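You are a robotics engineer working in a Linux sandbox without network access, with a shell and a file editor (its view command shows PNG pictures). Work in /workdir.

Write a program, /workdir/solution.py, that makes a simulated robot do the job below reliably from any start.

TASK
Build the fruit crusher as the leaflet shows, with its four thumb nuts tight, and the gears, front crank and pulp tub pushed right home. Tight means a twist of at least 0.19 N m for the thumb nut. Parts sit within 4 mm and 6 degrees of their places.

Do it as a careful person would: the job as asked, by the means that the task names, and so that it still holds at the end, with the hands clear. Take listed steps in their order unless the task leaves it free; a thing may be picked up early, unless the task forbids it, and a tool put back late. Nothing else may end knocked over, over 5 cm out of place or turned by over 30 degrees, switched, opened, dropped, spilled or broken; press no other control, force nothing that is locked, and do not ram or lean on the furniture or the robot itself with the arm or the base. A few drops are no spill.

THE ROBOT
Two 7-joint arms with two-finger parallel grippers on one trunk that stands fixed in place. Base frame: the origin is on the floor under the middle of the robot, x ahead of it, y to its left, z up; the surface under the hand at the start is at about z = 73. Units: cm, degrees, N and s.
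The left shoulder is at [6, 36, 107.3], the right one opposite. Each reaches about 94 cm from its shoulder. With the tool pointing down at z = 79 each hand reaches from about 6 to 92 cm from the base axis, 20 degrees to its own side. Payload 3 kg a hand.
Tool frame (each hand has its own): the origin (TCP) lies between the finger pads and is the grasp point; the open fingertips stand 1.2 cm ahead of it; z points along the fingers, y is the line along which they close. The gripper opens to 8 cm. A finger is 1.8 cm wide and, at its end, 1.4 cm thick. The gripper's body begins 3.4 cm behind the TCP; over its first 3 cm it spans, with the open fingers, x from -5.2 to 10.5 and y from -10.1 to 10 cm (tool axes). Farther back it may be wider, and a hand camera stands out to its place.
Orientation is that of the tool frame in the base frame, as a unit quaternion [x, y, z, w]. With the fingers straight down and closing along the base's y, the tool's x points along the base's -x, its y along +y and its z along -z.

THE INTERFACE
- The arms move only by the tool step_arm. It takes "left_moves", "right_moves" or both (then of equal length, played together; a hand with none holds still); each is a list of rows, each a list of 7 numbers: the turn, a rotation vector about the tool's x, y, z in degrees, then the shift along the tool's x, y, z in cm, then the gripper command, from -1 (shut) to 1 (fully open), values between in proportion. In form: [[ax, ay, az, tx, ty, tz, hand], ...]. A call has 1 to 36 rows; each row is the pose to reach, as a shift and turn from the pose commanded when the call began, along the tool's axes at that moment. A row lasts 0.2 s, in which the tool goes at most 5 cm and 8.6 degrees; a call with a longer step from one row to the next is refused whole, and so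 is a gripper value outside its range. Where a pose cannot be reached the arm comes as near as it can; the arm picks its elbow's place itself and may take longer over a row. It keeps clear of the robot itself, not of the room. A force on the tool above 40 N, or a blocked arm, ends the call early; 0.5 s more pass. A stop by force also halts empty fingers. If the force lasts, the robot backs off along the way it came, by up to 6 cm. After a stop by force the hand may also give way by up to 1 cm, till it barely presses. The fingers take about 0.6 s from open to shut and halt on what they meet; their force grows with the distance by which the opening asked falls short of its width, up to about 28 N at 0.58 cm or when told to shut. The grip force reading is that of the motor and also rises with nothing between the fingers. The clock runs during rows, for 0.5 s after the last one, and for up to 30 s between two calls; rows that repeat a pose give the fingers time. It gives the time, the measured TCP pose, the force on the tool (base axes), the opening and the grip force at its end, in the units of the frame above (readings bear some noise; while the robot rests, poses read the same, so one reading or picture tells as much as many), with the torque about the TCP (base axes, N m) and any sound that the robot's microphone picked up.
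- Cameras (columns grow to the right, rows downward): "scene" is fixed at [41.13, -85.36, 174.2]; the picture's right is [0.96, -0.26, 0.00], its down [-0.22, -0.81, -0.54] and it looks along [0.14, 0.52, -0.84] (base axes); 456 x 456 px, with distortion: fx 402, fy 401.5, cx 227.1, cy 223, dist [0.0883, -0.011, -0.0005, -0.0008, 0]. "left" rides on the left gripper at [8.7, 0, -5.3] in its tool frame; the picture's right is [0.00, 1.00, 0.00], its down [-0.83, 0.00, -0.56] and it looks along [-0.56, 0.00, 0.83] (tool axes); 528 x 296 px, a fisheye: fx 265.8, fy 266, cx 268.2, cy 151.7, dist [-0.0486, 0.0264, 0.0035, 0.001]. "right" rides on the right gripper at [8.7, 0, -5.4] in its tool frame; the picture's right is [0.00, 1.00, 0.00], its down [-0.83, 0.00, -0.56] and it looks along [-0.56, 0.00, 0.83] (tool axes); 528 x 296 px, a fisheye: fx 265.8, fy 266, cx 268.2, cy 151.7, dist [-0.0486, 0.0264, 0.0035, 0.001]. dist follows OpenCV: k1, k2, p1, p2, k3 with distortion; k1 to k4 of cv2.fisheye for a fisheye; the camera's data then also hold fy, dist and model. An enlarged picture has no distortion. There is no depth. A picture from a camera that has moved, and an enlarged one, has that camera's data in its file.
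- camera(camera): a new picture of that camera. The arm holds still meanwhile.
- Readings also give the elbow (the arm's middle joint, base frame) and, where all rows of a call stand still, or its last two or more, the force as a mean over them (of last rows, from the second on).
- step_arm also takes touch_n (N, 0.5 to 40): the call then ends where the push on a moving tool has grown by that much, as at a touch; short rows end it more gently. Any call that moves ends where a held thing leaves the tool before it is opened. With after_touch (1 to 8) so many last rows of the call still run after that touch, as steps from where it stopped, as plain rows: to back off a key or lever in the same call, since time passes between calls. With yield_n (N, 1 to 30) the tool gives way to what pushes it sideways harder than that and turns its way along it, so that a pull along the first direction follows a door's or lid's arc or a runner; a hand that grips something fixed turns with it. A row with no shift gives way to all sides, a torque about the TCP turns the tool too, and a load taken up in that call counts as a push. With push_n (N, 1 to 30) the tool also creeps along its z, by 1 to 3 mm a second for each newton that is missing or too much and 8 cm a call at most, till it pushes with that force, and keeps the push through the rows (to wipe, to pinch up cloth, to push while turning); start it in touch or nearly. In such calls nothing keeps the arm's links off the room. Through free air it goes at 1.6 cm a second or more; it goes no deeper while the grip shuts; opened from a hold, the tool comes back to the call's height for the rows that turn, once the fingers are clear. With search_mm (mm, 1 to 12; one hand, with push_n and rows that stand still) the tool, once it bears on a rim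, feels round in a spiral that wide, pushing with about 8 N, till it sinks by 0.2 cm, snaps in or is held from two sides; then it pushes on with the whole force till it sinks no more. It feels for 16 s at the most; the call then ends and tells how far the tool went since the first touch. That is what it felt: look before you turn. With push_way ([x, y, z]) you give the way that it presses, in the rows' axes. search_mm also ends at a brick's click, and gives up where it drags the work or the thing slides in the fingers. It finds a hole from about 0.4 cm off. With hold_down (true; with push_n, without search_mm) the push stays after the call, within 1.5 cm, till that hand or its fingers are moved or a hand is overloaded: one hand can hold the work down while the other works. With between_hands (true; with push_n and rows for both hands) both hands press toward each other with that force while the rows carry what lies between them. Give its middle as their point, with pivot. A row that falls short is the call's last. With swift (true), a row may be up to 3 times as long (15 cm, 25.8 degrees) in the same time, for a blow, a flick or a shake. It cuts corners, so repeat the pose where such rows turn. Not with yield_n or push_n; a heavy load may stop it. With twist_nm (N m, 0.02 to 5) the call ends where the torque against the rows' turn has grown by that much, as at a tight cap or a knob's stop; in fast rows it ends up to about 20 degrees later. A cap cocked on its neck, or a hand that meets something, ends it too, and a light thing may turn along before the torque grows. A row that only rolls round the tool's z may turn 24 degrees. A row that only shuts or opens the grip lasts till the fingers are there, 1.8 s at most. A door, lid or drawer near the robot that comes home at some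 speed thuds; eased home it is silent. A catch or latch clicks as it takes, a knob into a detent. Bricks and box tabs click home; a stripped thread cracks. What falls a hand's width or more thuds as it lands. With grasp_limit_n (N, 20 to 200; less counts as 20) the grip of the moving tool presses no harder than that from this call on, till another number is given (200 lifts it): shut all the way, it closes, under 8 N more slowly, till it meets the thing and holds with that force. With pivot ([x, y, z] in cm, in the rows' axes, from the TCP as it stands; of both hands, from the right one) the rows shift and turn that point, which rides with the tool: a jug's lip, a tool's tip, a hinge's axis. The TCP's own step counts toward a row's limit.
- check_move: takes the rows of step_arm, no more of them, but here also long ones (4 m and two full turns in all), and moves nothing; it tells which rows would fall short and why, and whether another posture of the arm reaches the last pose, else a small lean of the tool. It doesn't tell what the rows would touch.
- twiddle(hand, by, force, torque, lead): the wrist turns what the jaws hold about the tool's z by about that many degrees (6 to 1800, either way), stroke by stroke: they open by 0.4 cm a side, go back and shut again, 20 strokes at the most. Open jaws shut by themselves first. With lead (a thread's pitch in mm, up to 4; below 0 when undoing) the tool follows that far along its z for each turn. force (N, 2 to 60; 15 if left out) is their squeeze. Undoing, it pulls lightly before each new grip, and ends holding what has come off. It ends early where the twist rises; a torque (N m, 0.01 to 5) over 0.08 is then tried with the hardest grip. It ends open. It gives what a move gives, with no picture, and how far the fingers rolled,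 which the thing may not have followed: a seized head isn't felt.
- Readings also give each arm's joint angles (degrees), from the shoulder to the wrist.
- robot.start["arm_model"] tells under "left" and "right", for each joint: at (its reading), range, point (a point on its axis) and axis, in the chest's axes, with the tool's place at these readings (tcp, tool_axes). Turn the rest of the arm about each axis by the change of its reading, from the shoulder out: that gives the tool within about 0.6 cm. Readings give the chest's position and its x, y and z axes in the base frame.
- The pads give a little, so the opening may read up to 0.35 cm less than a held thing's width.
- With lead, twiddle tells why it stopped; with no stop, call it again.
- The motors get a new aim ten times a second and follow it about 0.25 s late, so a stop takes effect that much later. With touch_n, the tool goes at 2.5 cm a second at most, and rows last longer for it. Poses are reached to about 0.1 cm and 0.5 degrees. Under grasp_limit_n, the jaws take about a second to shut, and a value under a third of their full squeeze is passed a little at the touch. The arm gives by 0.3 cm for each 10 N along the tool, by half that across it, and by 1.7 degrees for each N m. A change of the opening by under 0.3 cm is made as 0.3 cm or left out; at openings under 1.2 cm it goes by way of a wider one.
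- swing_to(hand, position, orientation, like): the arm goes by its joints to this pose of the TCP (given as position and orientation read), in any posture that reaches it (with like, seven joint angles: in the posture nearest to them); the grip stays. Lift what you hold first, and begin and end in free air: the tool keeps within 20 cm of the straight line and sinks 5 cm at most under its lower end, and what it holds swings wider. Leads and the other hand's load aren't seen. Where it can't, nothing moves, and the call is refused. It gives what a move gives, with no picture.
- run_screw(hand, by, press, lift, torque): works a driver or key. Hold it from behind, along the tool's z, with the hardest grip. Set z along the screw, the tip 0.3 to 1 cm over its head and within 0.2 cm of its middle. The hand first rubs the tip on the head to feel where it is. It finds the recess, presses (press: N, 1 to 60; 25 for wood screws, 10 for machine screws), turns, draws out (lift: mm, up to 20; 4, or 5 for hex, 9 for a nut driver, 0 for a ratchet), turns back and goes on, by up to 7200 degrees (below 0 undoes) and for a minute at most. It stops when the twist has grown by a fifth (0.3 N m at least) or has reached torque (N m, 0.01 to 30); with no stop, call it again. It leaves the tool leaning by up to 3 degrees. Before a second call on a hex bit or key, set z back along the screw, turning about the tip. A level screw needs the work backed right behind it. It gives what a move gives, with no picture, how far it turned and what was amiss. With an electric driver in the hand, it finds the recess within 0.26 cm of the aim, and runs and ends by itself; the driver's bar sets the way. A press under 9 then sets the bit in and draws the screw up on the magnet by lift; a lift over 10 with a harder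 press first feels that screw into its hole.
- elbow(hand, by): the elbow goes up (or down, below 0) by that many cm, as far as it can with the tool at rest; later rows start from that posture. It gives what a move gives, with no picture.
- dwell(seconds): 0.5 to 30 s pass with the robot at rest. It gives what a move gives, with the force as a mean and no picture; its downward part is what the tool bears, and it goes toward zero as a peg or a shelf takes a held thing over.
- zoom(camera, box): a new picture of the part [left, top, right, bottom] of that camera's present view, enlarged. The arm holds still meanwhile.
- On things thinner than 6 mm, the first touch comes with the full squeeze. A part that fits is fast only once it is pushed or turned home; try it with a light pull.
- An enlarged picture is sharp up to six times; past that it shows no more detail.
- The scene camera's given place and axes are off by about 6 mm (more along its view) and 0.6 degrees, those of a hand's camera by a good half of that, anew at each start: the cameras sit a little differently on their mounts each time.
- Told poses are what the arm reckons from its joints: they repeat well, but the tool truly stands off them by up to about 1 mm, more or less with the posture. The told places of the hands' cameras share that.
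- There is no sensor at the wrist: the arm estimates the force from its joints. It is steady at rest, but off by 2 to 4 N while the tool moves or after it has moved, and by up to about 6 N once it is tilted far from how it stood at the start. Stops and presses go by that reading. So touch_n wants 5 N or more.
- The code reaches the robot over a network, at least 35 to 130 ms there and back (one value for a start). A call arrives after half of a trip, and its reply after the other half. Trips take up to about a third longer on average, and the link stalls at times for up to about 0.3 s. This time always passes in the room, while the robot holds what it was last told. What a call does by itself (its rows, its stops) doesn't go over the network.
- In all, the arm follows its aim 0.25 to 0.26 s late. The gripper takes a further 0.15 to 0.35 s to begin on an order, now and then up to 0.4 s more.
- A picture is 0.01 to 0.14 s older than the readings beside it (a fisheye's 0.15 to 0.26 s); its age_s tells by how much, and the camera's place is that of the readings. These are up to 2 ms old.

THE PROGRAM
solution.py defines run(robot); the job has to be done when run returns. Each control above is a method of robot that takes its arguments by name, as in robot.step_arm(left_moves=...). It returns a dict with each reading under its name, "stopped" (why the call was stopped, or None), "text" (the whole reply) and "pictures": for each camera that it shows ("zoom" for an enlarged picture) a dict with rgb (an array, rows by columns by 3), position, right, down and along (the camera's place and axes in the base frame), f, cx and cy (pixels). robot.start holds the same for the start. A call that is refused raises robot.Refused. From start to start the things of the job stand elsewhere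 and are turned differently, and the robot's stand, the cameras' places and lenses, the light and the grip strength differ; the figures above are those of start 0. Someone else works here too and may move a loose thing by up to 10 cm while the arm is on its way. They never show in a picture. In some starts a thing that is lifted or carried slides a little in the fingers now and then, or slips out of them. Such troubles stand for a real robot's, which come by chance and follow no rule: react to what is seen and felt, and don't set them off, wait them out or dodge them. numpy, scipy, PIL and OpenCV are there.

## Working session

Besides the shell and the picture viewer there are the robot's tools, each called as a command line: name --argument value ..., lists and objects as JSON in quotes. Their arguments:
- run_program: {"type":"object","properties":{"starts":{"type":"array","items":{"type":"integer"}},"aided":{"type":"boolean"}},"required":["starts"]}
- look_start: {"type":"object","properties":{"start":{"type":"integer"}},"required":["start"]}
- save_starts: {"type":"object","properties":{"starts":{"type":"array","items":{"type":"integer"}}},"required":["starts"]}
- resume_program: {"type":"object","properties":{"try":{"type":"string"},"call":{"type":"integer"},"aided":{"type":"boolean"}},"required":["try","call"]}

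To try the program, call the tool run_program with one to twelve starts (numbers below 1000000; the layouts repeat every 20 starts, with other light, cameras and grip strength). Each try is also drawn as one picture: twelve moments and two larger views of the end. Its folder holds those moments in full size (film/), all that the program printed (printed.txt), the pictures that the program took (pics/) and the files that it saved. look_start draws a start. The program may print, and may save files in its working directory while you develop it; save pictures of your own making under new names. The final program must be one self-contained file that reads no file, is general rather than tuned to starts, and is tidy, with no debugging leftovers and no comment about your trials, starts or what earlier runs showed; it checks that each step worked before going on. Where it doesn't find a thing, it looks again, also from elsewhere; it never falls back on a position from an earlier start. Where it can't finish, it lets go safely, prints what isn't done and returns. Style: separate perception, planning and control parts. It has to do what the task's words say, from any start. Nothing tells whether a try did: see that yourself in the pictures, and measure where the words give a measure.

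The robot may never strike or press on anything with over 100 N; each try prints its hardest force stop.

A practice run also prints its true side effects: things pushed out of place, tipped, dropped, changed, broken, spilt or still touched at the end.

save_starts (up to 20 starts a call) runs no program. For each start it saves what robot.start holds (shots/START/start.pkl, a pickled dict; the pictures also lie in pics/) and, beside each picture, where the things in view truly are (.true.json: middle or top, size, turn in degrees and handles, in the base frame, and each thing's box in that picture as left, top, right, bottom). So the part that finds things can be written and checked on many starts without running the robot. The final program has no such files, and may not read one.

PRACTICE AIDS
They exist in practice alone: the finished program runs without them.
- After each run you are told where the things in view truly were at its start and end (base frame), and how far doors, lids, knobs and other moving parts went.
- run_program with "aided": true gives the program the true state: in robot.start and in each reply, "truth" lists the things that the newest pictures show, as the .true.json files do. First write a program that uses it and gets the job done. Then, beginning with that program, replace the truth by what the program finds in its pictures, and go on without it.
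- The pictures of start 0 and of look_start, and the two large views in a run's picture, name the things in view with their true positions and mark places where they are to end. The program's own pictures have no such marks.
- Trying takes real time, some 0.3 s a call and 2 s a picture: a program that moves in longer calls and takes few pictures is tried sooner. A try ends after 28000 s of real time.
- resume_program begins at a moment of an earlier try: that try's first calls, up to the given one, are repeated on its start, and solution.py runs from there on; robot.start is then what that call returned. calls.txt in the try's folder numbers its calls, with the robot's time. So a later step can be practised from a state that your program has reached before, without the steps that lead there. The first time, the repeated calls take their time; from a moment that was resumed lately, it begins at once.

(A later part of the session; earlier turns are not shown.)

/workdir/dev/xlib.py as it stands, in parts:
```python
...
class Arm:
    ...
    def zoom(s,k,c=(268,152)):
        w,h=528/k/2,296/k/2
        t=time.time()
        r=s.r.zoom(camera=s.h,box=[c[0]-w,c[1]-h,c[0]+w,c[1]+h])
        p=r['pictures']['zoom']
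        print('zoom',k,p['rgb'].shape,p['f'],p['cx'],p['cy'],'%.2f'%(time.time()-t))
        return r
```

run_program --starts '[293,294,295,296,297,298,299,300]'

```text
start 293: the program ran to its end; ended at 1964 s after 633 calls; force stops 0; side effects: none; picture: runs/058_start293/film.png
truly, at the start (base frame, cm): bearing block middle [49.0, 18.5, 74.3], turned -74.0 degrees; bearing block middle [50.3, 24.7, 74.3], turned -45.0 degrees; bearing block middle [36.5, -1.6, 74.3], turned -128.0 degrees; bearing block middle [43.4, -35.6, 74.3], turned 161.0 degrees; fluted roller middle [59.6, -56.5, 76.6], turned -5.0 degrees; gear middle [48.5, -58.4, 77.1], turned 15.0 degrees; keeper bar middle [51.2, -41.8, 73.5], turned -91.0 degrees; fluted roller middle [68.0, -57.2, 76.6], turned 175.0 degrees; gear middle [49.9, -63.6, 77.1], turned 15.0 degrees; keeper bar middle [41.5, -19.1, 73.5], turned -6.0 degrees; crank middle [46.2, -48.7, 74.1], turned -3.0 degrees; hopper middle [63.9, 18.6, 76.9], turned 5.0 degrees; pulp tub middle [55.7, -0.8, 75.5], turned 127.0 degrees; thumb nut middle [42.5, 18.6, 74.6], turned -119.0 degrees; thumb nut middle [39.9, 7.7, 74.6], turned 100.0 degrees; thumb nut middle [42.8, 2.5, 74.6], turned -89.0 degrees
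truly, at the end (base frame, cm): bearing block middle [62.6, -19.4, 84.2], turned -90.0 degrees; bearing block middle [57.4, -30.6, 84.2], turned -90.0 degrees; bearing block middle [57.4, -19.4, 84.2], turned -90.0 degrees; bearing block middle [62.6, -30.6, 84.2], turned 90.0 degrees; fluted roller middle [62.6, -26.6, 84.5], turned 0.0 degrees; gear middle [62.6, -32.6, 84.5], turned 0.0 degrees; keeper bar middle [60.0, -30.6, 86.0], turned -90.0 degrees; fluted roller middle [57.4, -26.6, 84.5], turned 180.0 degrees; gear middle [57.3, -32.6, 84.5], turned 180.0 degrees; keeper bar middle [60.1, -19.5, 86.0], turned 90.0 degrees; crank middle [57.3, -37.2, 81.1], turned -107.0 degrees; hopper middle [60.0, -25.0, 91.4], turned 90.0 degrees; pulp tub middle [58.4, -25.1, 77.1], turned -90.0 degrees; thumb nut middle [68.5, -19.4, 88.1], turned -121.0 degrees; thumb nut middle [51.5, -19.4, 88.1], turned 96.0 degrees; thumb nut middle [68.5, -30.6, 88.1], turned -105.0 degrees
The fruit crusher is built.

start 294: the program ran to its end; ended at 2219 s after 768 calls; force stops 0; side effects: none; picture: runs/058_start294/film.png
truly, at the start (base frame, cm): bearing block middle [43.3, 20.0, 74.3], turned 70.0 degrees; bearing block middle [47.5, 2.9, 74.3], turned 53.0 degrees; bearing block middle [42.4, 30.1, 74.3], turned 8.0 degrees; bearing block middle [49.4, 9.8, 74.3], turned -59.0 degrees; fluted roller middle [57.1, -40.2, 76.6], turned 7.0 degrees; gear middle [39.0, -48.4, 77.1], turned 7.0 degrees; keeper bar middle [35.5, -5.8, 73.5], turned -2.0 degrees; fluted roller middle [65.4, -39.2, 76.6], turned -173.0 degrees; gear middle [39.6, -53.8, 77.1], turned 7.0 degrees; keeper bar middle [40.2, -6.9, 73.5], turned 6.0 degrees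; crank middle [37.9, -33.0, 74.1], turned -11.0 degrees; hopper middle [67.1, 32.2, 76.9], turned 170.0 degrees; pulp tub middle [59.1, 13.4, 75.5], turned -176.0 degrees; thumb nut middle [41.7, 35.6, 74.6], turned -84.0 degrees; thumb nut middle [43.7, 14.3, 74.6], turned -89.0 degrees; thumb nut middle [35.6, 15.9, 74.6], turned -100.0 degrees
truly, at the end (base frame, cm): bearing block middle [52.3, -4.4, 84.2], turned 90.0 degrees; bearing block middle [52.3, -15.6, 84.2], turned 90.0 degrees; bearing block middle [57.6, -4.4, 84.2], turned 90.0 degrees; bearing block middle [57.6, -15.6, 84.2], turned -90.0 degrees; fluted roller middle [52.4, -11.6, 84.5], turned 0.0 degrees; gear middle [57.6, -17.6, 84.5], turned 180.0 degrees; keeper bar middle [54.9, -4.4, 86.0], turned -90.0 degrees; fluted roller middle [57.7, -11.6, 84.5], turned 180.0 degrees; gear middle [52.4, -17.6, 84.5], turned 0.0 degrees; keeper bar middle [55.0, -15.7, 86.0], turned 90.0 degrees; crank middle [52.4, -22.2, 81.0], turned 4.0 degrees; hopper middle [55.0, -10.0, 91.4], turned 90.0 degrees; pulp tub middle [53.4, -10.0, 77.1], turned -90.0 degrees; thumb nut middle [63.5, -4.4, 88.1], turned -97.0 degrees; thumb nut middle [46.5, -15.6, 88.1], turned -107.0 degrees; thumb nut middle [46.5, -4.4, 88.1], turned 175.0 degrees
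rear right bearing block: the part slipped out of the fingers
crank: the part slipped out of the fingers
crank: the part slipped out of the fingers
The fruit crusher is built.

start 295: the program ran to its end; ended at 1981 s after 662 calls; force stops 0; side effects: none; picture: runs/058_start295/film.png
truly, at the start (base frame, cm): bearing block middle [53.4, 28.0, 74.3], turned -130.0 degrees; bearing block middle [48.9, 13.8, 74.3], turned -127.0 degrees; bearing block middle [48.0, -5.5, 74.3], turned 23.0 degrees; bearing block middle [40.0, 25.6, 74.3], turned 113.0 degrees; fluted roller middle [58.6, -51.8, 76.6], turned -13.0 degrees; gear middle [47.2, -55.2, 77.1], turned -20.0 degrees; keeper bar middle [39.1, -19.8, 73.5], turned 9.0 degrees; fluted roller middle [66.7, -53.8, 76.6], turned 167.0 degrees; gear middle [45.3, -60.3, 77.1], turned -20.0 degrees; keeper bar middle [57.0, -32.9, 73.5], turned -82.0 degrees; crank middle [45.0, -43.0, 74.1], turned -3.0 degrees; hopper middle [69.8, 20.7, 76.9], turned -154.0 degrees; pulp tub middle [65.0, -0.2, 75.5], turned -63.0 degrees; thumb nut middle [52.8, 21.6, 74.6], turned -87.0 degrees; thumb nut middle [51.4, 2.1, 74.6], turned -70.0 degrees; thumb nut middle [39.7, 9.1, 74.6], turned -29.0 degrees
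truly, at the end (base frame, cm): bearing block middle [62.6, -14.4, 84.2], turned -90.0 degrees; bearing block middle [62.6, -25.6, 84.2], turned -90.0 degrees; bearing block middle [57.4, -25.6, 84.2], turned 90.0 degrees; bearing block middle [57.4, -14.4, 84.2], turned 90.0 degrees; fluted roller middle [62.5, -21.6, 84.5], turned 0.0 degrees; gear middle [62.5, -27.6, 84.5], turned 0.0 degrees; keeper bar middle [60.0, -14.4, 86.0], turned 90.0 degrees; fluted roller middle [57.4, -21.6, 84.5], turned 180.0 degrees; gear middle [57.4, -27.6, 84.5], turned 180.0 degrees; keeper bar middle [60.0, -25.6, 86.0], turned 90.0 degrees; crank middle [57.2, -32.2, 81.0], turned 178.0 degrees; hopper middle [60.0, -20.1, 91.4], turned -90.0 degrees; pulp tub middle [58.4, -20.1, 77.1], turned -90.0 degrees; thumb nut middle [68.5, -14.4, 88.1], turned -94.0 degrees; thumb nut middle [68.5, -25.6, 88.1], turned 65.0 degrees; thumb nut middle [51.5, -14.4, 88.1], turned -42.0 degrees
The fruit crusher is built.

start 296: the program ran to its end; ended at 2167 s after 702 calls; force stops 0; side effects: none; picture: runs/058_start296/film.png
truly, at the start (base frame, cm): bearing block middle [52.4, 36.2, 74.3], turned -61.0 degrees; bearing block middle [44.0, 10.6, 74.3], turned 78.0 degrees; bearing block middle [83.3, 11.5, 74.3], turned -74.0 degrees; bearing block middle [74.8, 4.6, 74.3], turned 177.0 degrees; fluted roller middle [57.4, -31.6, 76.6], turned -4.0 degrees; gear middle [41.9, -42.2, 77.1], turned 36.0 degrees; keeper bar middle [38.8, -0.3, 73.5], turned 5.0 degrees; fluted roller middle [65.8, -32.3, 76.6], turned 176.0 degrees; gear middle [45.1, -46.6, 77.1], turned 36.0 degrees; keeper bar middle [43.7, -7.4, 73.5], turned -2.0 degrees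; crank middle [46.6, -25.5, 74.1], turned 15.0 degrees; hopper middle [69.8, 39.5, 76.9], turned -19.0 degrees; pulp tub middle [61.7, 18.2, 75.5], turned -89.0 degrees; thumb nut middle [37.6, 33.5, 74.6], turned 17.0 degrees; thumb nut middle [48.8, 22.2, 74.6], turned -55.0 degrees; thumb nut middle [53.1, 8.7, 74.6], turned -105.0 degrees
truly, at the end (base frame, cm): bearing block middle [62.6, 0.6, 84.2], turned -90.0 degrees; bearing block middle [57.4, 0.6, 84.2], turned 90.0 degrees; bearing block middle [62.6, -10.6, 84.2], turned -90.0 degrees; bearing block middle [57.4, -10.6, 84.2], turned -90.0 degrees; fluted roller middle [62.6, -6.6, 84.5], turned 0.0 degrees; gear middle [62.6, -12.6, 84.5], turned 0.0 degrees; keeper bar middle [60.0, 0.6, 86.0], turned 90.0 degrees; fluted roller middle [57.4, -6.6, 84.5], turned 180.0 degrees; gear middle [57.4, -12.6, 84.5], turned 180.0 degrees; keeper bar middle [60.0, -10.6, 86.0], turned -90.0 degrees; crank middle [57.3, -17.2, 81.0], turned 178.0 degrees; hopper middle [59.9, -5.1, 91.4], turned -90.0 degrees; pulp tub middle [58.4, -5.2, 77.1], turned -90.0 degrees; thumb nut middle [68.5, 0.6, 88.1], turned -59.0 degrees; thumb nut middle [51.5, 0.6, 88.1], turned -68.0 degrees; thumb nut middle [51.5, -10.6, 88.1], turned -136.0 degrees
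front right bearing block: the jaws missed the block
The fruit crusher is built.

start 297: the program ran to its end; ended at 2895 s after 1091 calls; force stops 0; side effects: none; picture: runs/058_start297/film.png
truly, at the start (base frame, cm): bearing block middle [65.4, 14.9, 74.3], turned 103.0 degrees; bearing block middle [76.0, 13.7, 74.3], turned -37.0 degrees; bearing block middle [61.7, -14.3, 74.3], turned -71.0 degrees; bearing block middle [69.5, 26.8, 74.3], turned -63.0 degrees; fluted roller middle [76.4, -47.6, 76.6], turned 13.0 degrees; gear middle [62.4, -52.0, 77.1], turned -7.0 degrees; keeper bar middle [79.8, -29.5, 73.5], turned -90.0 degrees; fluted roller middle [84.6, -45.8, 76.6], turned -168.0 degrees; gear middle [61.7, -57.3, 77.1], turned -7.0 degrees; keeper bar middle [55.5, -12.0, 73.5], turned 10.0 degrees; crank middle [62.4, -38.3, 74.1], turned -37.0 degrees; hopper middle [90.2, 21.7, 76.9], turned -61.0 degrees; pulp tub middle [71.0, 3.2, 75.5], turned -103.0 degrees; thumb nut middle [59.7, 22.6, 74.6], turned -92.0 degrees; thumb nut middle [55.2, 17.2, 74.6], turned -89.0 degrees; thumb nut middle [68.3, 21.1, 74.6], turned -120.0 degrees
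truly, at the end (base frame, cm): bearing block middle [77.6, -9.4, 84.2], turned 90.0 degrees; bearing block middle [77.6, -20.6, 84.2], turned -90.0 degrees; bearing block middle [72.4, -20.6, 84.2], turned 90.0 degrees; bearing block middle [72.4, -9.4, 84.2], turned -90.0 degrees; fluted roller middle [77.6, -16.6, 84.5], turned 0.0 degrees; gear middle [77.5, -22.6, 84.5], turned 0.0 degrees; keeper bar middle [75.0, -20.6, 86.0], turned 90.0 degrees; fluted roller middle [72.4, -16.6, 84.5], turned 180.0 degrees; gear middle [72.4, -22.6, 84.5], turned 180.0 degrees; keeper bar middle [75.0, -9.5, 86.0], turned -90.0 degrees; crank middle [72.4, -27.3, 81.0], turned -115.0 degrees; hopper middle [75.0, -15.0, 91.4], turned -90.0 degrees; pulp tub middle [73.4, -14.8, 77.1], turned -90.0 degrees; thumb nut middle [83.5, -9.4, 88.1], turned -87.0 degrees; thumb nut middle [66.5, -9.4, 88.1], turned -116.0 degrees; thumb nut middle [66.5, -20.6, 88.1], turned -41.0 degrees
front right bearing block: the part slipped out of the fingers
front right bearing block: the part slipped out of the fingers
right keeper bar: the part slipped out of the fingers
crank: the part slipped out of the fingers
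crank: the crank won't go in
hopper: the hopper is not where it was
The fruit crusher is built.

start 298: the program ran to its end; ended at 2901 s after 1004 calls; force stops 2, the hardest at 40 N; side effects: none; picture: runs/058_start298/film.png
truly, at the start (base frame, cm): bearing block middle [28.3, 25.8, 74.3], turned 114.0 degrees; bearing block middle [23.3, 20.0, 74.3], turned -57.0 degrees; bearing block middle [41.3, 20.3, 74.3], turned -174.0 degrees; bearing block middle [60.1, -13.1, 74.3], turned -67.0 degrees; fluted roller middle [45.0, -51.4, 76.6], turned -18.0 degrees; gear middle [25.7, -59.2, 77.1], turned 1.0 degrees; keeper bar middle [24.3, -22.6, 73.5], turned 5.0 degrees; fluted roller middle [52.9, -54.0, 76.6], turned 162.0 degrees; gear middle [25.8, -64.6, 77.1], turned 1.0 degrees; keeper bar middle [29.8, -26.3, 73.5], turned -1.0 degrees; crank middle [31.4, -46.4, 74.1], turned -13.0 degrees; hopper middle [54.5, 18.8, 76.9], turned -13.0 degrees; pulp tub middle [48.9, -3.0, 75.5], turned -72.0 degrees; thumb nut middle [34.4, 13.0, 74.6], turned -64.0 degrees; thumb nut middle [25.8, 9.5, 74.6], turned -88.0 degrees; thumb nut middle [32.7, -9.2, 74.6], turned -85.0 degrees
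truly, at the end (base frame, cm): bearing block middle [47.6, -19.4, 84.2], turned 90.0 degrees; bearing block middle [42.4, -19.4, 84.2], turned -90.0 degrees; bearing block middle [42.4, -30.6, 84.2], turned 90.0 degrees; bearing block middle [47.6, -30.6, 84.2], turned -90.0 degrees; fluted roller middle [47.6, -26.6, 84.5], turned 0.0 degrees; gear middle [42.4, -32.6, 84.5], turned 180.0 degrees; keeper bar middle [45.0, -19.5, 86.0], turned 90.0 degrees; fluted roller middle [42.4, -26.6, 84.5], turned 180.0 degrees; gear middle [47.6, -32.6, 84.5], turned 0.0 degrees; keeper bar middle [45.0, -30.6, 86.0], turned -90.0 degrees; crank middle [42.3, -37.2, 81.0], turned 180.0 degrees; hopper middle [45.1, -25.0, 91.4], turned -90.0 degrees; pulp tub middle [43.4, -24.9, 77.1], turned -90.0 degrees; thumb nut middle [36.5, -30.6, 88.1], turned -107.0 degrees; thumb nut middle [53.5, -19.4, 88.1], turned -86.0 degrees; thumb nut middle [53.5, -30.6, 88.1], turned -154.0 degrees
front right bearing block: the part slipped out of the fingers
front left thumb nut: the nut is not tight on its bar
front left thumb nut: the nut is not tight on its bar
front right thumb nut: the jaws missed the nut
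crank: the part slipped out of the fingers
hopper: the part slipped out of the fingers
The fruit crusher is built.

start 299: the program ran to its end; ended at 1922 s after 696 calls; force stops 0; side effects: none; picture: runs/058_start299/film.png
truly, at the start (base frame, cm): bearing block middle [46.8, 20.7, 74.3], turned 124.0 degrees; bearing block middle [62.9, 1.8, 74.3], turned 132.0 degrees; bearing block middle [53.4, -11.6, 74.3], turned 165.0 degrees; bearing block middle [65.0, 8.2, 74.3], turned -127.0 degrees; fluted roller middle [64.9, -58.7, 76.6], turned -11.0 degrees; gear middle [47.2, -58.2, 77.1], turned -10.0 degrees; keeper bar middle [43.7, -27.0, 73.5], turned -6.0 degrees; fluted roller middle [73.1, -60.3, 76.6], turned 169.0 degrees; gear middle [46.2, -63.5, 77.1], turned -10.0 degrees; keeper bar middle [48.8, -19.8, 73.5], turned 3.0 degrees; crank middle [46.4, -43.7, 74.1], turned 15.0 degrees; hopper middle [81.6, 12.1, 76.9], turned -102.0 degrees; pulp tub middle [73.1, -8.8, 75.5], turned -102.0 degrees; thumb nut middle [54.4, 12.7, 74.6], turned -78.0 degrees; thumb nut middle [47.9, 13.8, 74.6], turned -81.0 degrees; thumb nut middle [54.7, 4.4, 74.6], turned -73.0 degrees
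truly, at the end (base frame, cm): bearing block middle [67.5, -19.4, 84.2], turned 90.0 degrees; bearing block middle [67.6, -30.6, 84.2], turned 90.0 degrees; bearing block middle [62.4, -30.6, 84.2], turned 90.0 degrees; bearing block middle [62.4, -19.4, 84.2], turned -90.0 degrees; fluted roller middle [67.6, -26.6, 84.5], turned 0.0 degrees; keeper bar middle [65.0, -19.4, 86.0], turned -91.0 degrees; fluted roller middle [62.4, -26.6, 84.5], turned 180.0 degrees; gear middle [62.4, -32.6, 84.5], turned 180.0 degrees; keeper bar middle [65.0, -30.6, 86.0], turned 90.0 degrees; crank middle [62.5, -37.2, 81.0], turned 3.0 degrees; hopper middle [65.0, -25.1, 91.4], turned -90.0 degrees; pulp tub middle [63.4, -25.1, 77.1], turned -90.0 degrees; thumb nut middle [56.5, -19.4, 88.1], turned -99.0 degrees; thumb nut middle [73.5, -19.4, 88.1], turned -92.0 degrees; thumb nut middle [73.5, -30.6, 88.1], turned 158.0 degrees; thumb nut middle [56.5, -30.6, 88.1], turned 12.0 degrees
right keeper bar: the bar can't be lined up
The fruit crusher is built.

start 300: the program ran to its end; ended at 1898 s after 627 calls; force stops 0; side effects: none; picture: runs/058_start300/film.png
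truly, at the start (base frame, cm): bearing block middle [42.2, 27.6, 74.3], turned 67.0 degrees; bearing block middle [51.3, 22.9, 74.3], turned -176.0 degrees; bearing block middle [47.3, -6.3, 74.3], turned 145.0 degrees; bearing block middle [74.0, -0.1, 74.3], turned 179.0 degrees; fluted roller middle [58.4, -55.7, 76.6], turned -1.0 degrees; gear middle [45.8, -59.0, 77.1], turned 3.0 degrees; keeper bar middle [35.3, 8.6, 73.5], turned -177.0 degrees; fluted roller middle [66.7, -55.8, 76.6], turned 179.0 degrees; gear middle [46.1, -64.4, 77.1], turned 3.0 degrees; keeper bar middle [42.0, -20.6, 73.5], turned -21.0 degrees; crank middle [46.1, -41.6, 74.1], turned 19.0 degrees; hopper middle [75.1, 26.7, 76.9], turned 54.0 degrees; pulp tub middle [61.3, -0.1, 75.5], turned -124.0 degrees; thumb nut middle [40.5, 19.7, 74.6], turned -157.0 degrees; thumb nut middle [46.3, 17.7, 74.6], turned -70.0 degrees; thumb nut middle [42.2, 7.2, 74.6], turned -112.0 degrees
truly, at the end (base frame, cm): bearing block middle [62.6, -14.4, 84.2], turned 90.0 degrees; bearing block middle [57.4, -14.4, 84.2], turned -90.0 degrees; bearing block middle [62.6, -25.6, 84.2], turned -90.0 degrees; bearing block middle [57.4, -25.6, 84.2], turned 90.0 degrees; fluted roller middle [57.4, -21.6, 84.5], turned 180.0 degrees; gear middle [62.6, -27.6, 84.5], turned 0.0 degrees; keeper bar middle [60.1, -14.5, 86.0], turned -90.0 degrees; fluted roller middle [62.6, -21.6, 84.5], turned 0.0 degrees; gear middle [57.4, -27.6, 84.5], turned 180.0 degrees; keeper bar middle [60.1, -25.6, 86.0], turned -90.0 degrees; crank middle [57.2, -32.2, 81.0], turned 179.0 degrees; hopper middle [60.0, -20.1, 91.4], turned 90.0 degrees; pulp tub middle [58.4, -19.9, 77.1], turned -90.0 degrees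; thumb nut middle [68.5, -14.4, 88.1], turned -154.0 degrees; thumb nut middle [51.5, -14.4, 88.1], turned -86.0 degrees; thumb nut middle [68.5, -25.6, 88.1], turned 111.0 degrees
The fruit crusher is built.
```

```bash
cd /workdir; r=058_start298; n=$(grep -n twiddle runs/$r/calls.txt | head -1 | cut -d: -f1); m=$(grep -n twiddle runs/$r/calls.txt | tail -1 | cut -d: -f1); awk -v n=$n -v m=$m '$1>=n-3 && $1<=m+3 {printf "%s:%s:%s ", $1,$2,substr($4,1,5)}' runs/$r/calls.txt; echo; ls runs/$r/film; grep -a -n -E "40 N|stopped in|stops so far" runs/041_start238/log.txt | grep -a -v "changed by as much" | cut -c1-330 | head -8
```

```text
450:906.9:zoom 451:908.9:step_ 452:913.5:step_ 453:977.4:twidd 454:978.2:step_ 455:1042.3:twidd 456:1043.1:step_ 457:1080.2:twidd 458:1081.0:step_ 459:1110.7:twidd 460:1111.5:step_ 461:1113.7:step_ 462:1114.8:dwell 463:1114.9:zoom 464:1119.3:step_ 465:1120.4:dwell 466:1120.5:zoom 467:1122.1:step_ 468:1124.9:step_ 469:1126.1:step_ 470:1127.3:step_ 471:1129.3:step_ 472:1130.4:dwell 473:1130.5:zoom 474:1134.2:step_ 475:1135.2:step_ 476:1136.3:dwell 477:1136.4:zoom 478:1138.3:step_ 479:1139.4:dwell 480:1139.5:zoom 481:1141.7:step_ 482:1144.7:step_ 483:1209.2:twidd 484:1210.5:step_ 485:1275.0:twidd 486:1275.8:step_ 487:1312.3:twidd 488:1313.1:step_ 489:1385.7:twidd 490:1386.5:step_ 491:1406.6:twidd 492:1407.4:step_ 493:1409.6:step_ 494:1410.7:dwell 495:1410.8:zoom 496:1412.8:dwell 497:1414.9:step_ 498:1416.3:elbow 499:1419.5:step_ 500:1454.1:twidd 501:1454.9:step_ 502:1457.1:step_ 503:1458.2:dwell 504:1458.2:zoom 505:1460.3:dwell 506:1462.5:step_ 507:1463.5:elbow 508:1466.7:step_ 509:1503.9:twidd 510:1504.7:step_ 511:1520.1:twidd 512:1520.9:step_ 513:1523.1:step_ 514:1524.2:dwell 515:1524.3:zoom 516:1529.6:step_ 517:1530.5:elbow 518:1531.6:dwell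 519:1531.7:zoom 520:1533.2:step_ 521:1536.0:step_ 522:1537.2:step_ 523:1538.5:step_ 524:1540.5:step_ 525:1541.8:dwell 526:1541.8:zoom 527:1546.2:step_ 528:1547.2:step_ 529:1548.2:dwell 530:1548.3:zoom 531:1550.2:step_ 532:1551.2:dwell 533:1551.3:zoom 534:1553.2:step_ 535:1556.6:step_ 536:1620.7:twidd 537:1622.0:step_ 538:1685.5:twidd 539:1686.3:step_ 540:1724.5:twidd 541:1725.3:step_ 542:1781.0:twidd 543:1781.8:step_ 544:1808.1:twidd 545:1808.9:step_ 546:1811.1:step_ 547:1812.2:dwell 548:1812.3:zoom 549:1818.6:step_ 550:1819.7:dwell 551:1819.8:zoom 552:1821.4:step_ 553:1824.0:step_ 554:1825.7:step_ 555:1827.0:step_ 556:1829.0:step_ 557:1830.1:dwell 558:1830.2:zoom 559:1833.5:step_ 560:1835.6:step_ 561:1836.5:elbow 562:1843.7:step_ 563:1844.9:step_ 564:1847.1:step_ 565:1848.2:dwell 566:1848.2:zoom 567:1852.5:step_ 568:1853.7:elbow 569:1854.8:dwell 570:1854.9:zoom 571:1856.5:step_ 572:1859.3:step_ 573:1860.5:step_ 574:1861.8:step_ 575:1863.7:step_ 576:1864.8:dwell 577:1864.9:zoom 578:1869.6:step_ 579:1874.2:step_ 580:1878.8:step_ 581:1883.0:step_ 582:1883.8:step_ 583:1890.6:step_ 584:1891.8:step_ 585:1894.0:step_ 586:1898.5:step_ 587:1899.6:dwell 588:1899.7:zoom 589:1907.2:step_ 590:1908.3:dwell 591:1908.4:zoom 592:1911.3:step_ 593:1912.3:dwell 594:1912.4:zoom 595:1916.7:step_ 596:1917.8:dwell 597:1917.9:zoom 598:1926.4:step_ 599:1930.0:step_ 600:1931.8:elbow 601:1935.0:step_ 602:1938.0:step_ 603:1938.9:elbow 604:1940.0:dwell 605:1940.1:zoom 606:1941.7:step_ 607:1944.4:step_ 608:1945.6:step_ 609:1947.0:step_ 610:1949.2:step_ 611:1950.3:dwell 612:1950.4:zoom 613:1952.1:dwell 614:1955.2:step_ 615:1956.3:dwell 616:1956.3:zoom 617:1963.8:step_ 618:1964.9:dwell 619:1965.0:zoom 620:1967.8:step_ 621:1968.9:dwell 622:1969.0:zoom 623:1973.3:step_ 624:1974.4:dwell 625:1974.5:zoom 626:1980.5:step_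 627:1981.6:dwell 628:1981.7:zoom 629:1989.9:step_ 630:1990.8:elbow 631:1991.9:dwell 632:1992.0:zoom 633:1994.9:step_ 634:1995.9:elbow 635:1997.0:dwell 636:1997.0:zoom 637:2001.3:step_ 638:2002.4:dwell 639:2002.5:zoom 640:2011.0:step_ 641:2012.0:dwell 642:2012.3:zoom 643:2020.5:step_ 644:2021.5:dwell 645:2021.7:zoom 646:2024.5:step_ 647:2025.6:dwell 648:2025.7:zoom 649:2029.9:step_ 650:2031.0:dwell 651:2031.1:zoom 652:2040.8:step_ 653:2043.8:step_ 654:2045.4:elbow 655:2049.7:step_ 656:2054.2:step_ 657:2055.3:dwell 658:2055.4:zoom 659:2056.9:step_ 660:2059.5:step_ 661:2060.9:step_ 662:2062.2:step_ 663:2064.2:step_ 664:2065.3:dwell 665:2065.4:zoom 666:2069.8:step_ 667:2073.6:step_ 668:2074.3:step_ 669:2080.9:step_ 670:2081.9:step_ 671:2083.9:step_ 672:2086.6:step_ 673:2087.7:dwell 674:2087.8:zoom 675:2095.3:step_ 676:2096.4:dwell 677:2096.5:zoom 678:2099.3:step_ 679:2100.5:dwell 680:2100.6:zoom 681:2104.8:step_ 682:2105.9:dwell 683:2106.0:zoom 684:2114.9:step_ 685:2118.8:step_ 686:2120.2:elbow 687:2125.0:step_ 688:2125.9:elbow 689:2127.0:dwell 690:2127.1:zoom 691:2128.7:step_ 692:2131.3:step_ 693:2132.5:step_ 694:2133.8:step_ 695:2135.8:step_ 696:2136.8:dwell 697:2136.9:zoom 698:2140.8:step_ 699:2143.8:step_ 700:2144.9:step_ 701:2146.4:elbow 702:2147.5:dwell 703:2147.6:zoom 704:2149.6:step_ 705:2150.7:dwell 706:2150.8:zoom 707:2152.1:step_ 708:2153.2:dwell 709:2153.3:zoom 710:2154.7:step_ 711:2155.8:dwell 712:2155.8:zoom 713:2158.2:step_ 714:2161.3:step_ 715:2228.8:twidd 716:2230.0:step_ 717:2295.0:twidd 718:2296.2:step_ 719:2341.3:twidd 720:2342.6:step_ 721:2371.9:twidd 722:2372.7:step_ 723:2374.9:step_ 724:2376.0:dwell 
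00_0s.png
01_48s.png
02_92s.png
03_218s.png
04_352s.png
05_558s.png
06_825s.png
07_1111s.png
08_1460s.png
09_1917s.png
10_2418s.png
11_2901s.png
421:[286 735s]   . step_arm l 1 [ 0.    0.    0.    0.    0.    0.   -0.38]  p [ 45.04 -19.4   87.42] F [-0.7  0.1  0.6] M [ 0.08  0.05 -0.03] w 2.21 g 0.0 j [ 41  37  16  98 -13  47  62] stopped in row 1 (left hand): the force on the tool passed its limit at 40 N (the readings are from after the stop); the commanded pose is now
422:[286 735s]     T stops so far: 1, the hardest at 40 N | stopped in row 1 (left hand): the force on the tool passed its limit at 40 N (the readings are from after the stop); the commanded pose is now the measured one
424:[287 737s]     T stops so far: 1, the hardest at 40 N
426:[288 737s]     T stops so far: 1, the hardest at 40 N
433:[290 748s]     T stops so far: 1, the hardest at 40 N
435:[291 750s]     T stops so far: 1, the hardest at 40 N
437:[292 754s]     T stops so far: 1, the hardest at 40 N
440:[293 754s]     T stops so far: 1, the hardest at 40 N
```

View /workdir/runs/058_start298/film.png

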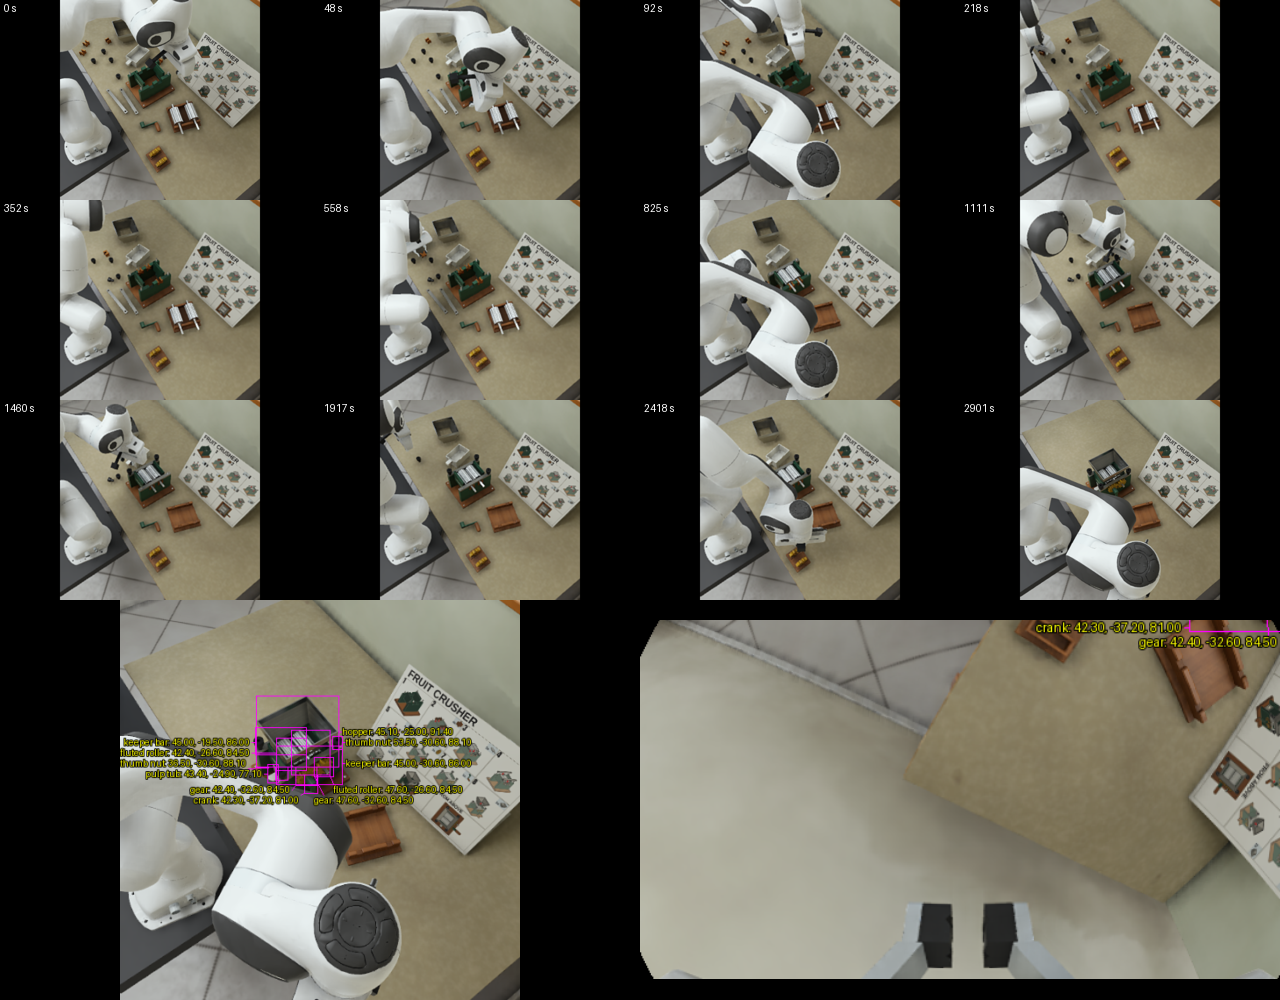

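```bash
cd /workdir; cat > solution.py <<'EOF'
def brief(r):
    print('\n'.join(l for l in r["text"].split('\n') if not l.startswith(('right_', 'chest', 'truth', 'left_elbow')))); print()
def run(robot):
    brief(robot.start)
    robot.zoom(camera="left", box=[180, 150, 360, 290])
    brief(robot.twiddle(hand="left", by=540, force=18, torque=0.34, lead=1.5))
    robot.zoom(camera="left", box=[180, 150, 360, 290])
    robot.camera(camera="scene")
EOF
grep -a -h -A1 "\. twiddle" runs/049_start278/log.txt | sed -E 's/\{.by.: ([0-9]+)[^}]*\}/\1/' | cut -c1-330 | head -48
```

```text
[350 731s]   . twiddle r 0  1260 p [ 53.51 -19.37  90.14] F [ 0.  -2.4  1.2] M [ 0.31  0.07 -0.02] w 3.85 g 0.1 j [ 15   8   4 136  -2  36 100] 
[350 731s]     T fingers rolled: 980.0 | strokes: 6
--
[352 811s]   . twiddle r 0  1260 p [ 53.48 -19.33  89.68] F [ 2.7 -0.5  0.2] M [ 0.2   0.33 -0.02] w 3.87 g 0.0 j [ 18   9   1 137   0  35  99] 
[352 811s]     T fingers rolled: 900.0 | strokes: 6
--
[354 863s]   . twiddle r 0  1260 p [ 53.47 -19.39  89.58] F [0.6 0.3 1.8] M [ 0.13  0.1  -0.09] w 3.85 g 0.1 j [  9   9  10 137  -3  35  -7] the twist at the wrist rose to the torque asked for
[354 863s]     T fingers rolled: 306.0 | strokes: 4 | stopped: the twist at the wrist rose to the torque asked for
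--
[356 943s]   . twiddle r 0  540 p [ 53.47 -19.38  89.81] F [0.  0.2 1.3] M [0.01 0.08 0.09] w 3.95 g 0.1 j [ 50  10 -30 137   8  35  74] the twist at the wrist rose to the torque asked for
[356 943s]     T fingers rolled: 418.0 | strokes: 7 | stopped: the twist at the wrist rose to the torque asked for
--
[380 1055s]   . twiddle r 0  1260 p [ 36.47 -19.32  90.23] F [ 0.3 -1.2 -0.2] M [0.16 0.09 0.02] w 4.13 g 0.0 j [ 12 -16  20 165  10  31  93] 
[380 1055s]     T fingers rolled: 970.0 | strokes: 6
--
[382 1131s]   . twiddle r 0  1260 p [ 36.49 -19.37  89.82] F [-0.5 -0.2 -0.4] M [0.19 0.05 0.05] w 4.11 g 0.1 j [-17 -22  53 164  31  34 119] 
[382 1131s]     T fingers rolled: 940.0 | strokes: 6
--
[384 1181s]   . twiddle r 0  1260 p [ 36.46 -19.4   89.62] F [ 1.1 -0.5  0.8] M [ 0.14  0.1  -0.04] w 4.16 g 0.0 j [  1 -16  32 165  17  30  50] the twist at the wrist rose to the torque asked for
[384 1181s]     T fingers rolled: 275.0 | strokes: 4 | stopped: the twist at the wrist rose to the torque asked for
--
[386 1202s]   . twiddle r 0  540 p [ 36.47 -19.4   89.72] F [-0.3 -0.1  0.1] M [ 0.01 -0.16  0.02] w 3.85 g 0.1 j [  0 -17  32 165  18  30  53] the twist at the wrist rose to the torque asked for
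[386 1202s]     T fingers rolled: 1.0 | strokes: 2 | stopped: the twist at the wrist rose to the torque asked for
--
[411 1330s]   . twiddle r 0  1260 p [ 53.47 -30.55  90.86] F [-0.8  0.7 -0.7] M [ 0.06 -0.1   0.12] w 3.95 g 0.0 j [  8   3  -2 142   1  34  97] 
[411 1330s]     T fingers rolled: 990.0 | strokes: 7
--
[413 1409s]   . twiddle r 0  1260 p [ 53.47 -30.58  90.31] F [1.3 0.2 0.7] M [0.08 0.17 0.1 ] w 3.85 g 0.1 j [  8   4  -2 142   0  34 100] 
[413 1409s]     T fingers rolled: 900.0 | strokes: 6
--
[415 1467s]   . twiddle r 0  1260 p [ 53.48 -30.56  90.01] F [ 0.5  0.6 -0.3] M [ 0.07  0.15 -0.01] w 3.85 g 0.0 j [  6   5   1 142   0  33  53] the twist at the wrist rose to the torque asked for
[415 1467s]     T fingers rolled: 325.0 | strokes: 5 | stopped: the twist at the wrist rose to the torque asked for
--
[417 1486s]   . twiddle r 0  540 p [ 53.39 -30.51  90.12] F [ 2.7 -0.2 -1.7] M [-0.07  0.24  0.09] w 3.85 g 0.0 j [  6   4   1 142  -1  34  56] the twist at the wrist rose to the torque asked for
[417 1486s]     T fingers rolled: 1.0 | strokes: 2 | stopped: the twist at the wrist rose to the torque asked for
--
[447 1617s]   . twiddle l 0  1260 p [ 36.49 -30.56  90.74] F [ 0.9 -0.5  1.8] M [0.11 0.13 0.16] w 4.06 g 0.0 j [  34   53   45   78  -38   65 -188] 
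[447 1617s]     T fingers rolled: 960.0 | strokes: 6
--
[449 1687s]   . twiddle l 0  1260 p [ 36.5  -30.57  90.22] F [ 0.9 -0.5  0.5] M [ 0.12  0.22 -0.06] w 3.95 g 0.0 j [  34   54   46   77  -40   66 -188] 
[449 1687s]     T fingers rolled: 900.0 | strokes: 6
--
[451 1752s]   . twiddle l 0  1260 p [ 36.5  -30.6   89.87] F [0.4 0.2 0. ] M [-0.18  0.15  0.06] w 3.87 g 0.1 j [ 51  45  19  79 -15  58 -27] the twist at the wrist rose to the torque asked for
[451 1752s]     T fingers rolled: 364.0 | strokes: 5 | stopped: the twist at the wrist rose to the torque asked for
--
[453 1792s]   . twiddle l 0  540 p [ 36.51 -30.56  90.02] F [-0.4  0.2  0.3] M [-0.02  0.02  0.02] w 3.93 g 0.0 j [ 51  45  20  79 -16  58 -30] the twist at the wrist rose to the torque asked for
[453 1792s]     T fingers rolled: 184.0 | strokes: 4 | stopped: the twist at the wrist rose to the torque asked for
```

resume_program --try "058_start298" --call 490 --aided true

```text
start 298: the program ran to its end; ended at 1390 s after 4 calls; force stops 0; side effects: none; picture: runs/059_start298/film.png
truly, at the start (base frame, cm): bearing block middle [28.3, 25.8, 74.3], turned 114.0 degrees; bearing block middle [23.3, 20.0, 74.3], turned -57.0 degrees; bearing block middle [41.3, 20.3, 74.3], turned -174.0 degrees; bearing block middle [60.1, -13.1, 74.3], turned -67.0 degrees; fluted roller middle [45.0, -51.4, 76.6], turned -18.0 degrees; gear middle [25.7, -59.2, 77.1], turned 1.0 degrees; keeper bar middle [24.3, -22.6, 73.5], turned 5.0 degrees; fluted roller middle [52.9, -54.0, 76.6], turned 162.0 degrees; gear middle [25.8, -64.6, 77.1], turned 1.0 degrees; keeper bar middle [29.8, -26.3, 73.5], turned -1.0 degrees; crank middle [31.4, -46.4, 74.1], turned -13.0 degrees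; hopper middle [54.5, 18.8, 76.9], turned -13.0 degrees; pulp tub middle [48.9, -3.0, 75.5], turned -72.0 degrees; thumb nut middle [34.4, 13.0, 74.6], turned -64.0 degrees; thumb nut middle [25.8, 9.5, 74.6], turned -88.0 degrees; thumb nut middle [32.7, -9.2, 74.6], turned -85.0 degrees
truly, at the end (base frame, cm): bearing block middle [47.6, -19.4, 84.2], turned 90.0 degrees; bearing block middle [42.4, -19.4, 84.2], turned -90.0 degrees; bearing block middle [42.4, -30.6, 84.2], turned 90.0 degrees; bearing block middle [47.6, -30.6, 84.2], turned -90.0 degrees; fluted roller middle [47.7, -26.6, 84.5], turned 0.0 degrees; gear middle [25.7, -59.2, 77.1], turned 1.0 degrees; keeper bar middle [45.0, -19.5, 86.0], turned 90.0 degrees; fluted roller middle [42.3, -26.6, 84.5], turned 0.0 degrees; gear middle [25.8, -64.6, 77.1], turned 1.0 degrees; keeper bar middle [45.0, -30.6, 86.0], turned -90.0 degrees; crank middle [31.4, -46.4, 74.1], turned -13.0 degrees; hopper middle [54.5, 18.8, 76.9], turned -13.0 degrees; pulp tub middle [48.9, -3.0, 75.5], turned -72.0 degrees; thumb nut middle [28.1, -8.5, 74.2], turned -144.0 degrees; thumb nut middle [53.5, -19.4, 88.1], turned -86.0 degrees; thumb nut middle [32.7, -9.2, 74.6], turned -85.0 degrees
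time: 1386.5
left_position: [19.88, 75.77, 111.9]
left_orientation: [-0.501, 0.865, 0.0, -0.002]
left_force: [2.0, -1.3, -0.8]
left_moment: [0.02, 0.25, 0.22]
left_gripper_width: 2.46
left_grasp_force: 0.1
left_joint angles: [-40.4, -27.0, -26.6, 135.9, -12.6, 69.3, 0.3]
right joints allow a turn about the tool's z of: [130.0, -240.0]

time: 1389.5
left_position: [19.88, 75.77, 111.9]
left_orientation: [-0.501, 0.865, 0.0, -0.002]
left_force: [1.9, -1.3, -0.7]
left_mean force: [2.0, -1.26, -0.78]
left_moment: [0.0, 0.27, 0.24]
left_gripper_width: 0.0
left_grasp_force: 34.5
left_joint angles: [-40.4, -27.0, -26.6, 135.9, -12.6, 69.3, 0.3]
fingers rolled: 0.0
strokes: 0
stopped: the jaws are shut, and hold nothing
```

```bash
cd /workdir && cat > solution.py <<'EOF'
def brief(r):
    print(' | '.join(l for l in r["text"].split('\n') if not l.startswith(('left_', 'chest', 'truth'))))
def run(robot):
    brief(robot.start)
    robot.zoom(camera="right", box=[180, 150, 360, 290])
    robot.zoom(camera="scene", box=[60, 60, 300, 300])
    for k in range(2):
        brief(robot.twiddle(hand="right", by=540, force=18, torque=0.34, lead=1.5))
        robot.zoom(camera="right", box=[180, 150, 360, 290])
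        robot.zoom(camera="scene", box=[60, 60, 300, 300])
EOF
```

```text
(no output)
```

resume_program --try "058_start298" --call 490 --aided true

```text
start 298: the program ran to its end; ended at 1432 s after 8 calls; force stops 1, the hardest at 40 N; side effects: none; picture: runs/060_start298/film.png
truly, at the start (base frame, cm): bearing block middle [28.3, 25.8, 74.3], turned 114.0 degrees; bearing block middle [23.3, 20.0, 74.3], turned -57.0 degrees; bearing block middle [41.3, 20.3, 74.3], turned -174.0 degrees; bearing block middle [60.1, -13.1, 74.3], turned -67.0 degrees; fluted roller middle [45.0, -51.4, 76.6], turned -18.0 degrees; gear middle [25.7, -59.2, 77.1], turned 1.0 degrees; keeper bar middle [24.3, -22.6, 73.5], turned 5.0 degrees; fluted roller middle [52.9, -54.0, 76.6], turned 162.0 degrees; gear middle [25.8, -64.6, 77.1], turned 1.0 degrees; keeper bar middle [29.8, -26.3, 73.5], turned -1.0 degrees; crank middle [31.4, -46.4, 74.1], turned -13.0 degrees; hopper middle [54.5, 18.8, 76.9], turned -13.0 degrees; pulp tub middle [48.9, -3.0, 75.5], turned -72.0 degrees; thumb nut middle [34.4, 13.0, 74.6], turned -64.0 degrees; thumb nut middle [25.8, 9.5, 74.6], turned -88.0 degrees; thumb nut middle [32.7, -9.2, 74.6], turned -85.0 degrees
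truly, at the end (base frame, cm): bearing block middle [42.4, -30.6, 84.2], turned 90.0 degrees; bearing block middle [47.6, -30.6, 84.2], turned -90.0 degrees; fluted roller middle [47.7, -26.6, 84.5], turned 0.0 degrees; gear middle [25.7, -59.2, 77.1], turned 1.0 degrees; keeper bar middle [45.0, -19.5, 86.0], turned 90.0 degrees; fluted roller middle [42.3, -26.6, 84.5], turned 0.0 degrees; gear middle [25.8, -64.6, 77.1], turned 1.0 degrees; keeper bar middle [45.0, -30.6, 86.0], turned -90.0 degrees; crank middle [31.4, -46.4, 74.1], turned -13.0 degrees; hopper middle [54.5, 18.8, 76.9], turned -13.0 degrees; pulp tub middle [48.9, -3.0, 75.5], turned -72.0 degrees; thumb nut middle [28.1, -8.5, 74.2], turned -144.0 degrees; thumb nut middle [53.5, -19.4, 88.1], turned -86.0 degrees; thumb nut middle [32.7, -9.2, 74.6], turned -85.0 degrees; thumb nut middle [36.5, -19.4, 88.1], turned 147.0 degrees; roller rest middle [49.5, -51.1, 74.9], turned -109.0 degrees
time: 1386.5 | right_position: [36.48, -19.39, 89.64] | right_orientation: [0.056, 0.998, 0.0, 0.003] | right_force: [-1.0, -0.9, -0.9] | right_moment: [-0.09, -0.15, 0.05] | right_gripper_width: 3.9 | right_grasp_force: 0.0 | right_joint angles: [-27.2, -27.6, 65.0, 162.9, 43.1, 37.6, 5.0] | right_elbow: [-0.89, -24.11, 136.9] | right joints allow a turn about the tool's z of: [130.0, -240.0]
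time: 1416.7 | right_position: [36.47, -19.54, 89.56] | right_orientation: [-0.174, 0.985, -0.001, 0.0] | right_force: [1.6, -0.2, -1.3] | right_moment: [0.04, 0.09, 0.05] | right_gripper_width: 3.89 | right_grasp_force: 0.1 | right_joint angles: [-12.9, -19.6, 47.7, 164.5, 27.7, 32.0, -11.0] | right_elbow: [2.11, -28.9, 138.9] | stops so far: 1, the hardest at 40 N | stopped: the force on the tool passed its limit at 40 N (the readings are from after the stop); the commanded pose is now the measured one | fingers rolled: 180.0 | strokes: 4
time: 1431.7 | right_position: [36.3, -19.5, 90.0] | right_orientation: [-0.276, 0.961, 0.0, 0.0] | right_force: [-2.2, -0.2, -2.0] | right_mean force: [-2.13, -0.37, -1.99] | right_moment: [-0.16, -0.39, -0.02] | right_gripper_width: 4.06 | right_grasp_force: 0.1 | right_joint angles: [-7.5, -19.4, 41.7, 164.9, 24.4, 32.3, -20.5] | right_elbow: [2.1, -29.99, 139.21] | stops so far: 1, the hardest at 40 N | fingers rolled: 38.0 | strokes: 2 | stopped: the twist at the wrist rose to the torque asked for
```

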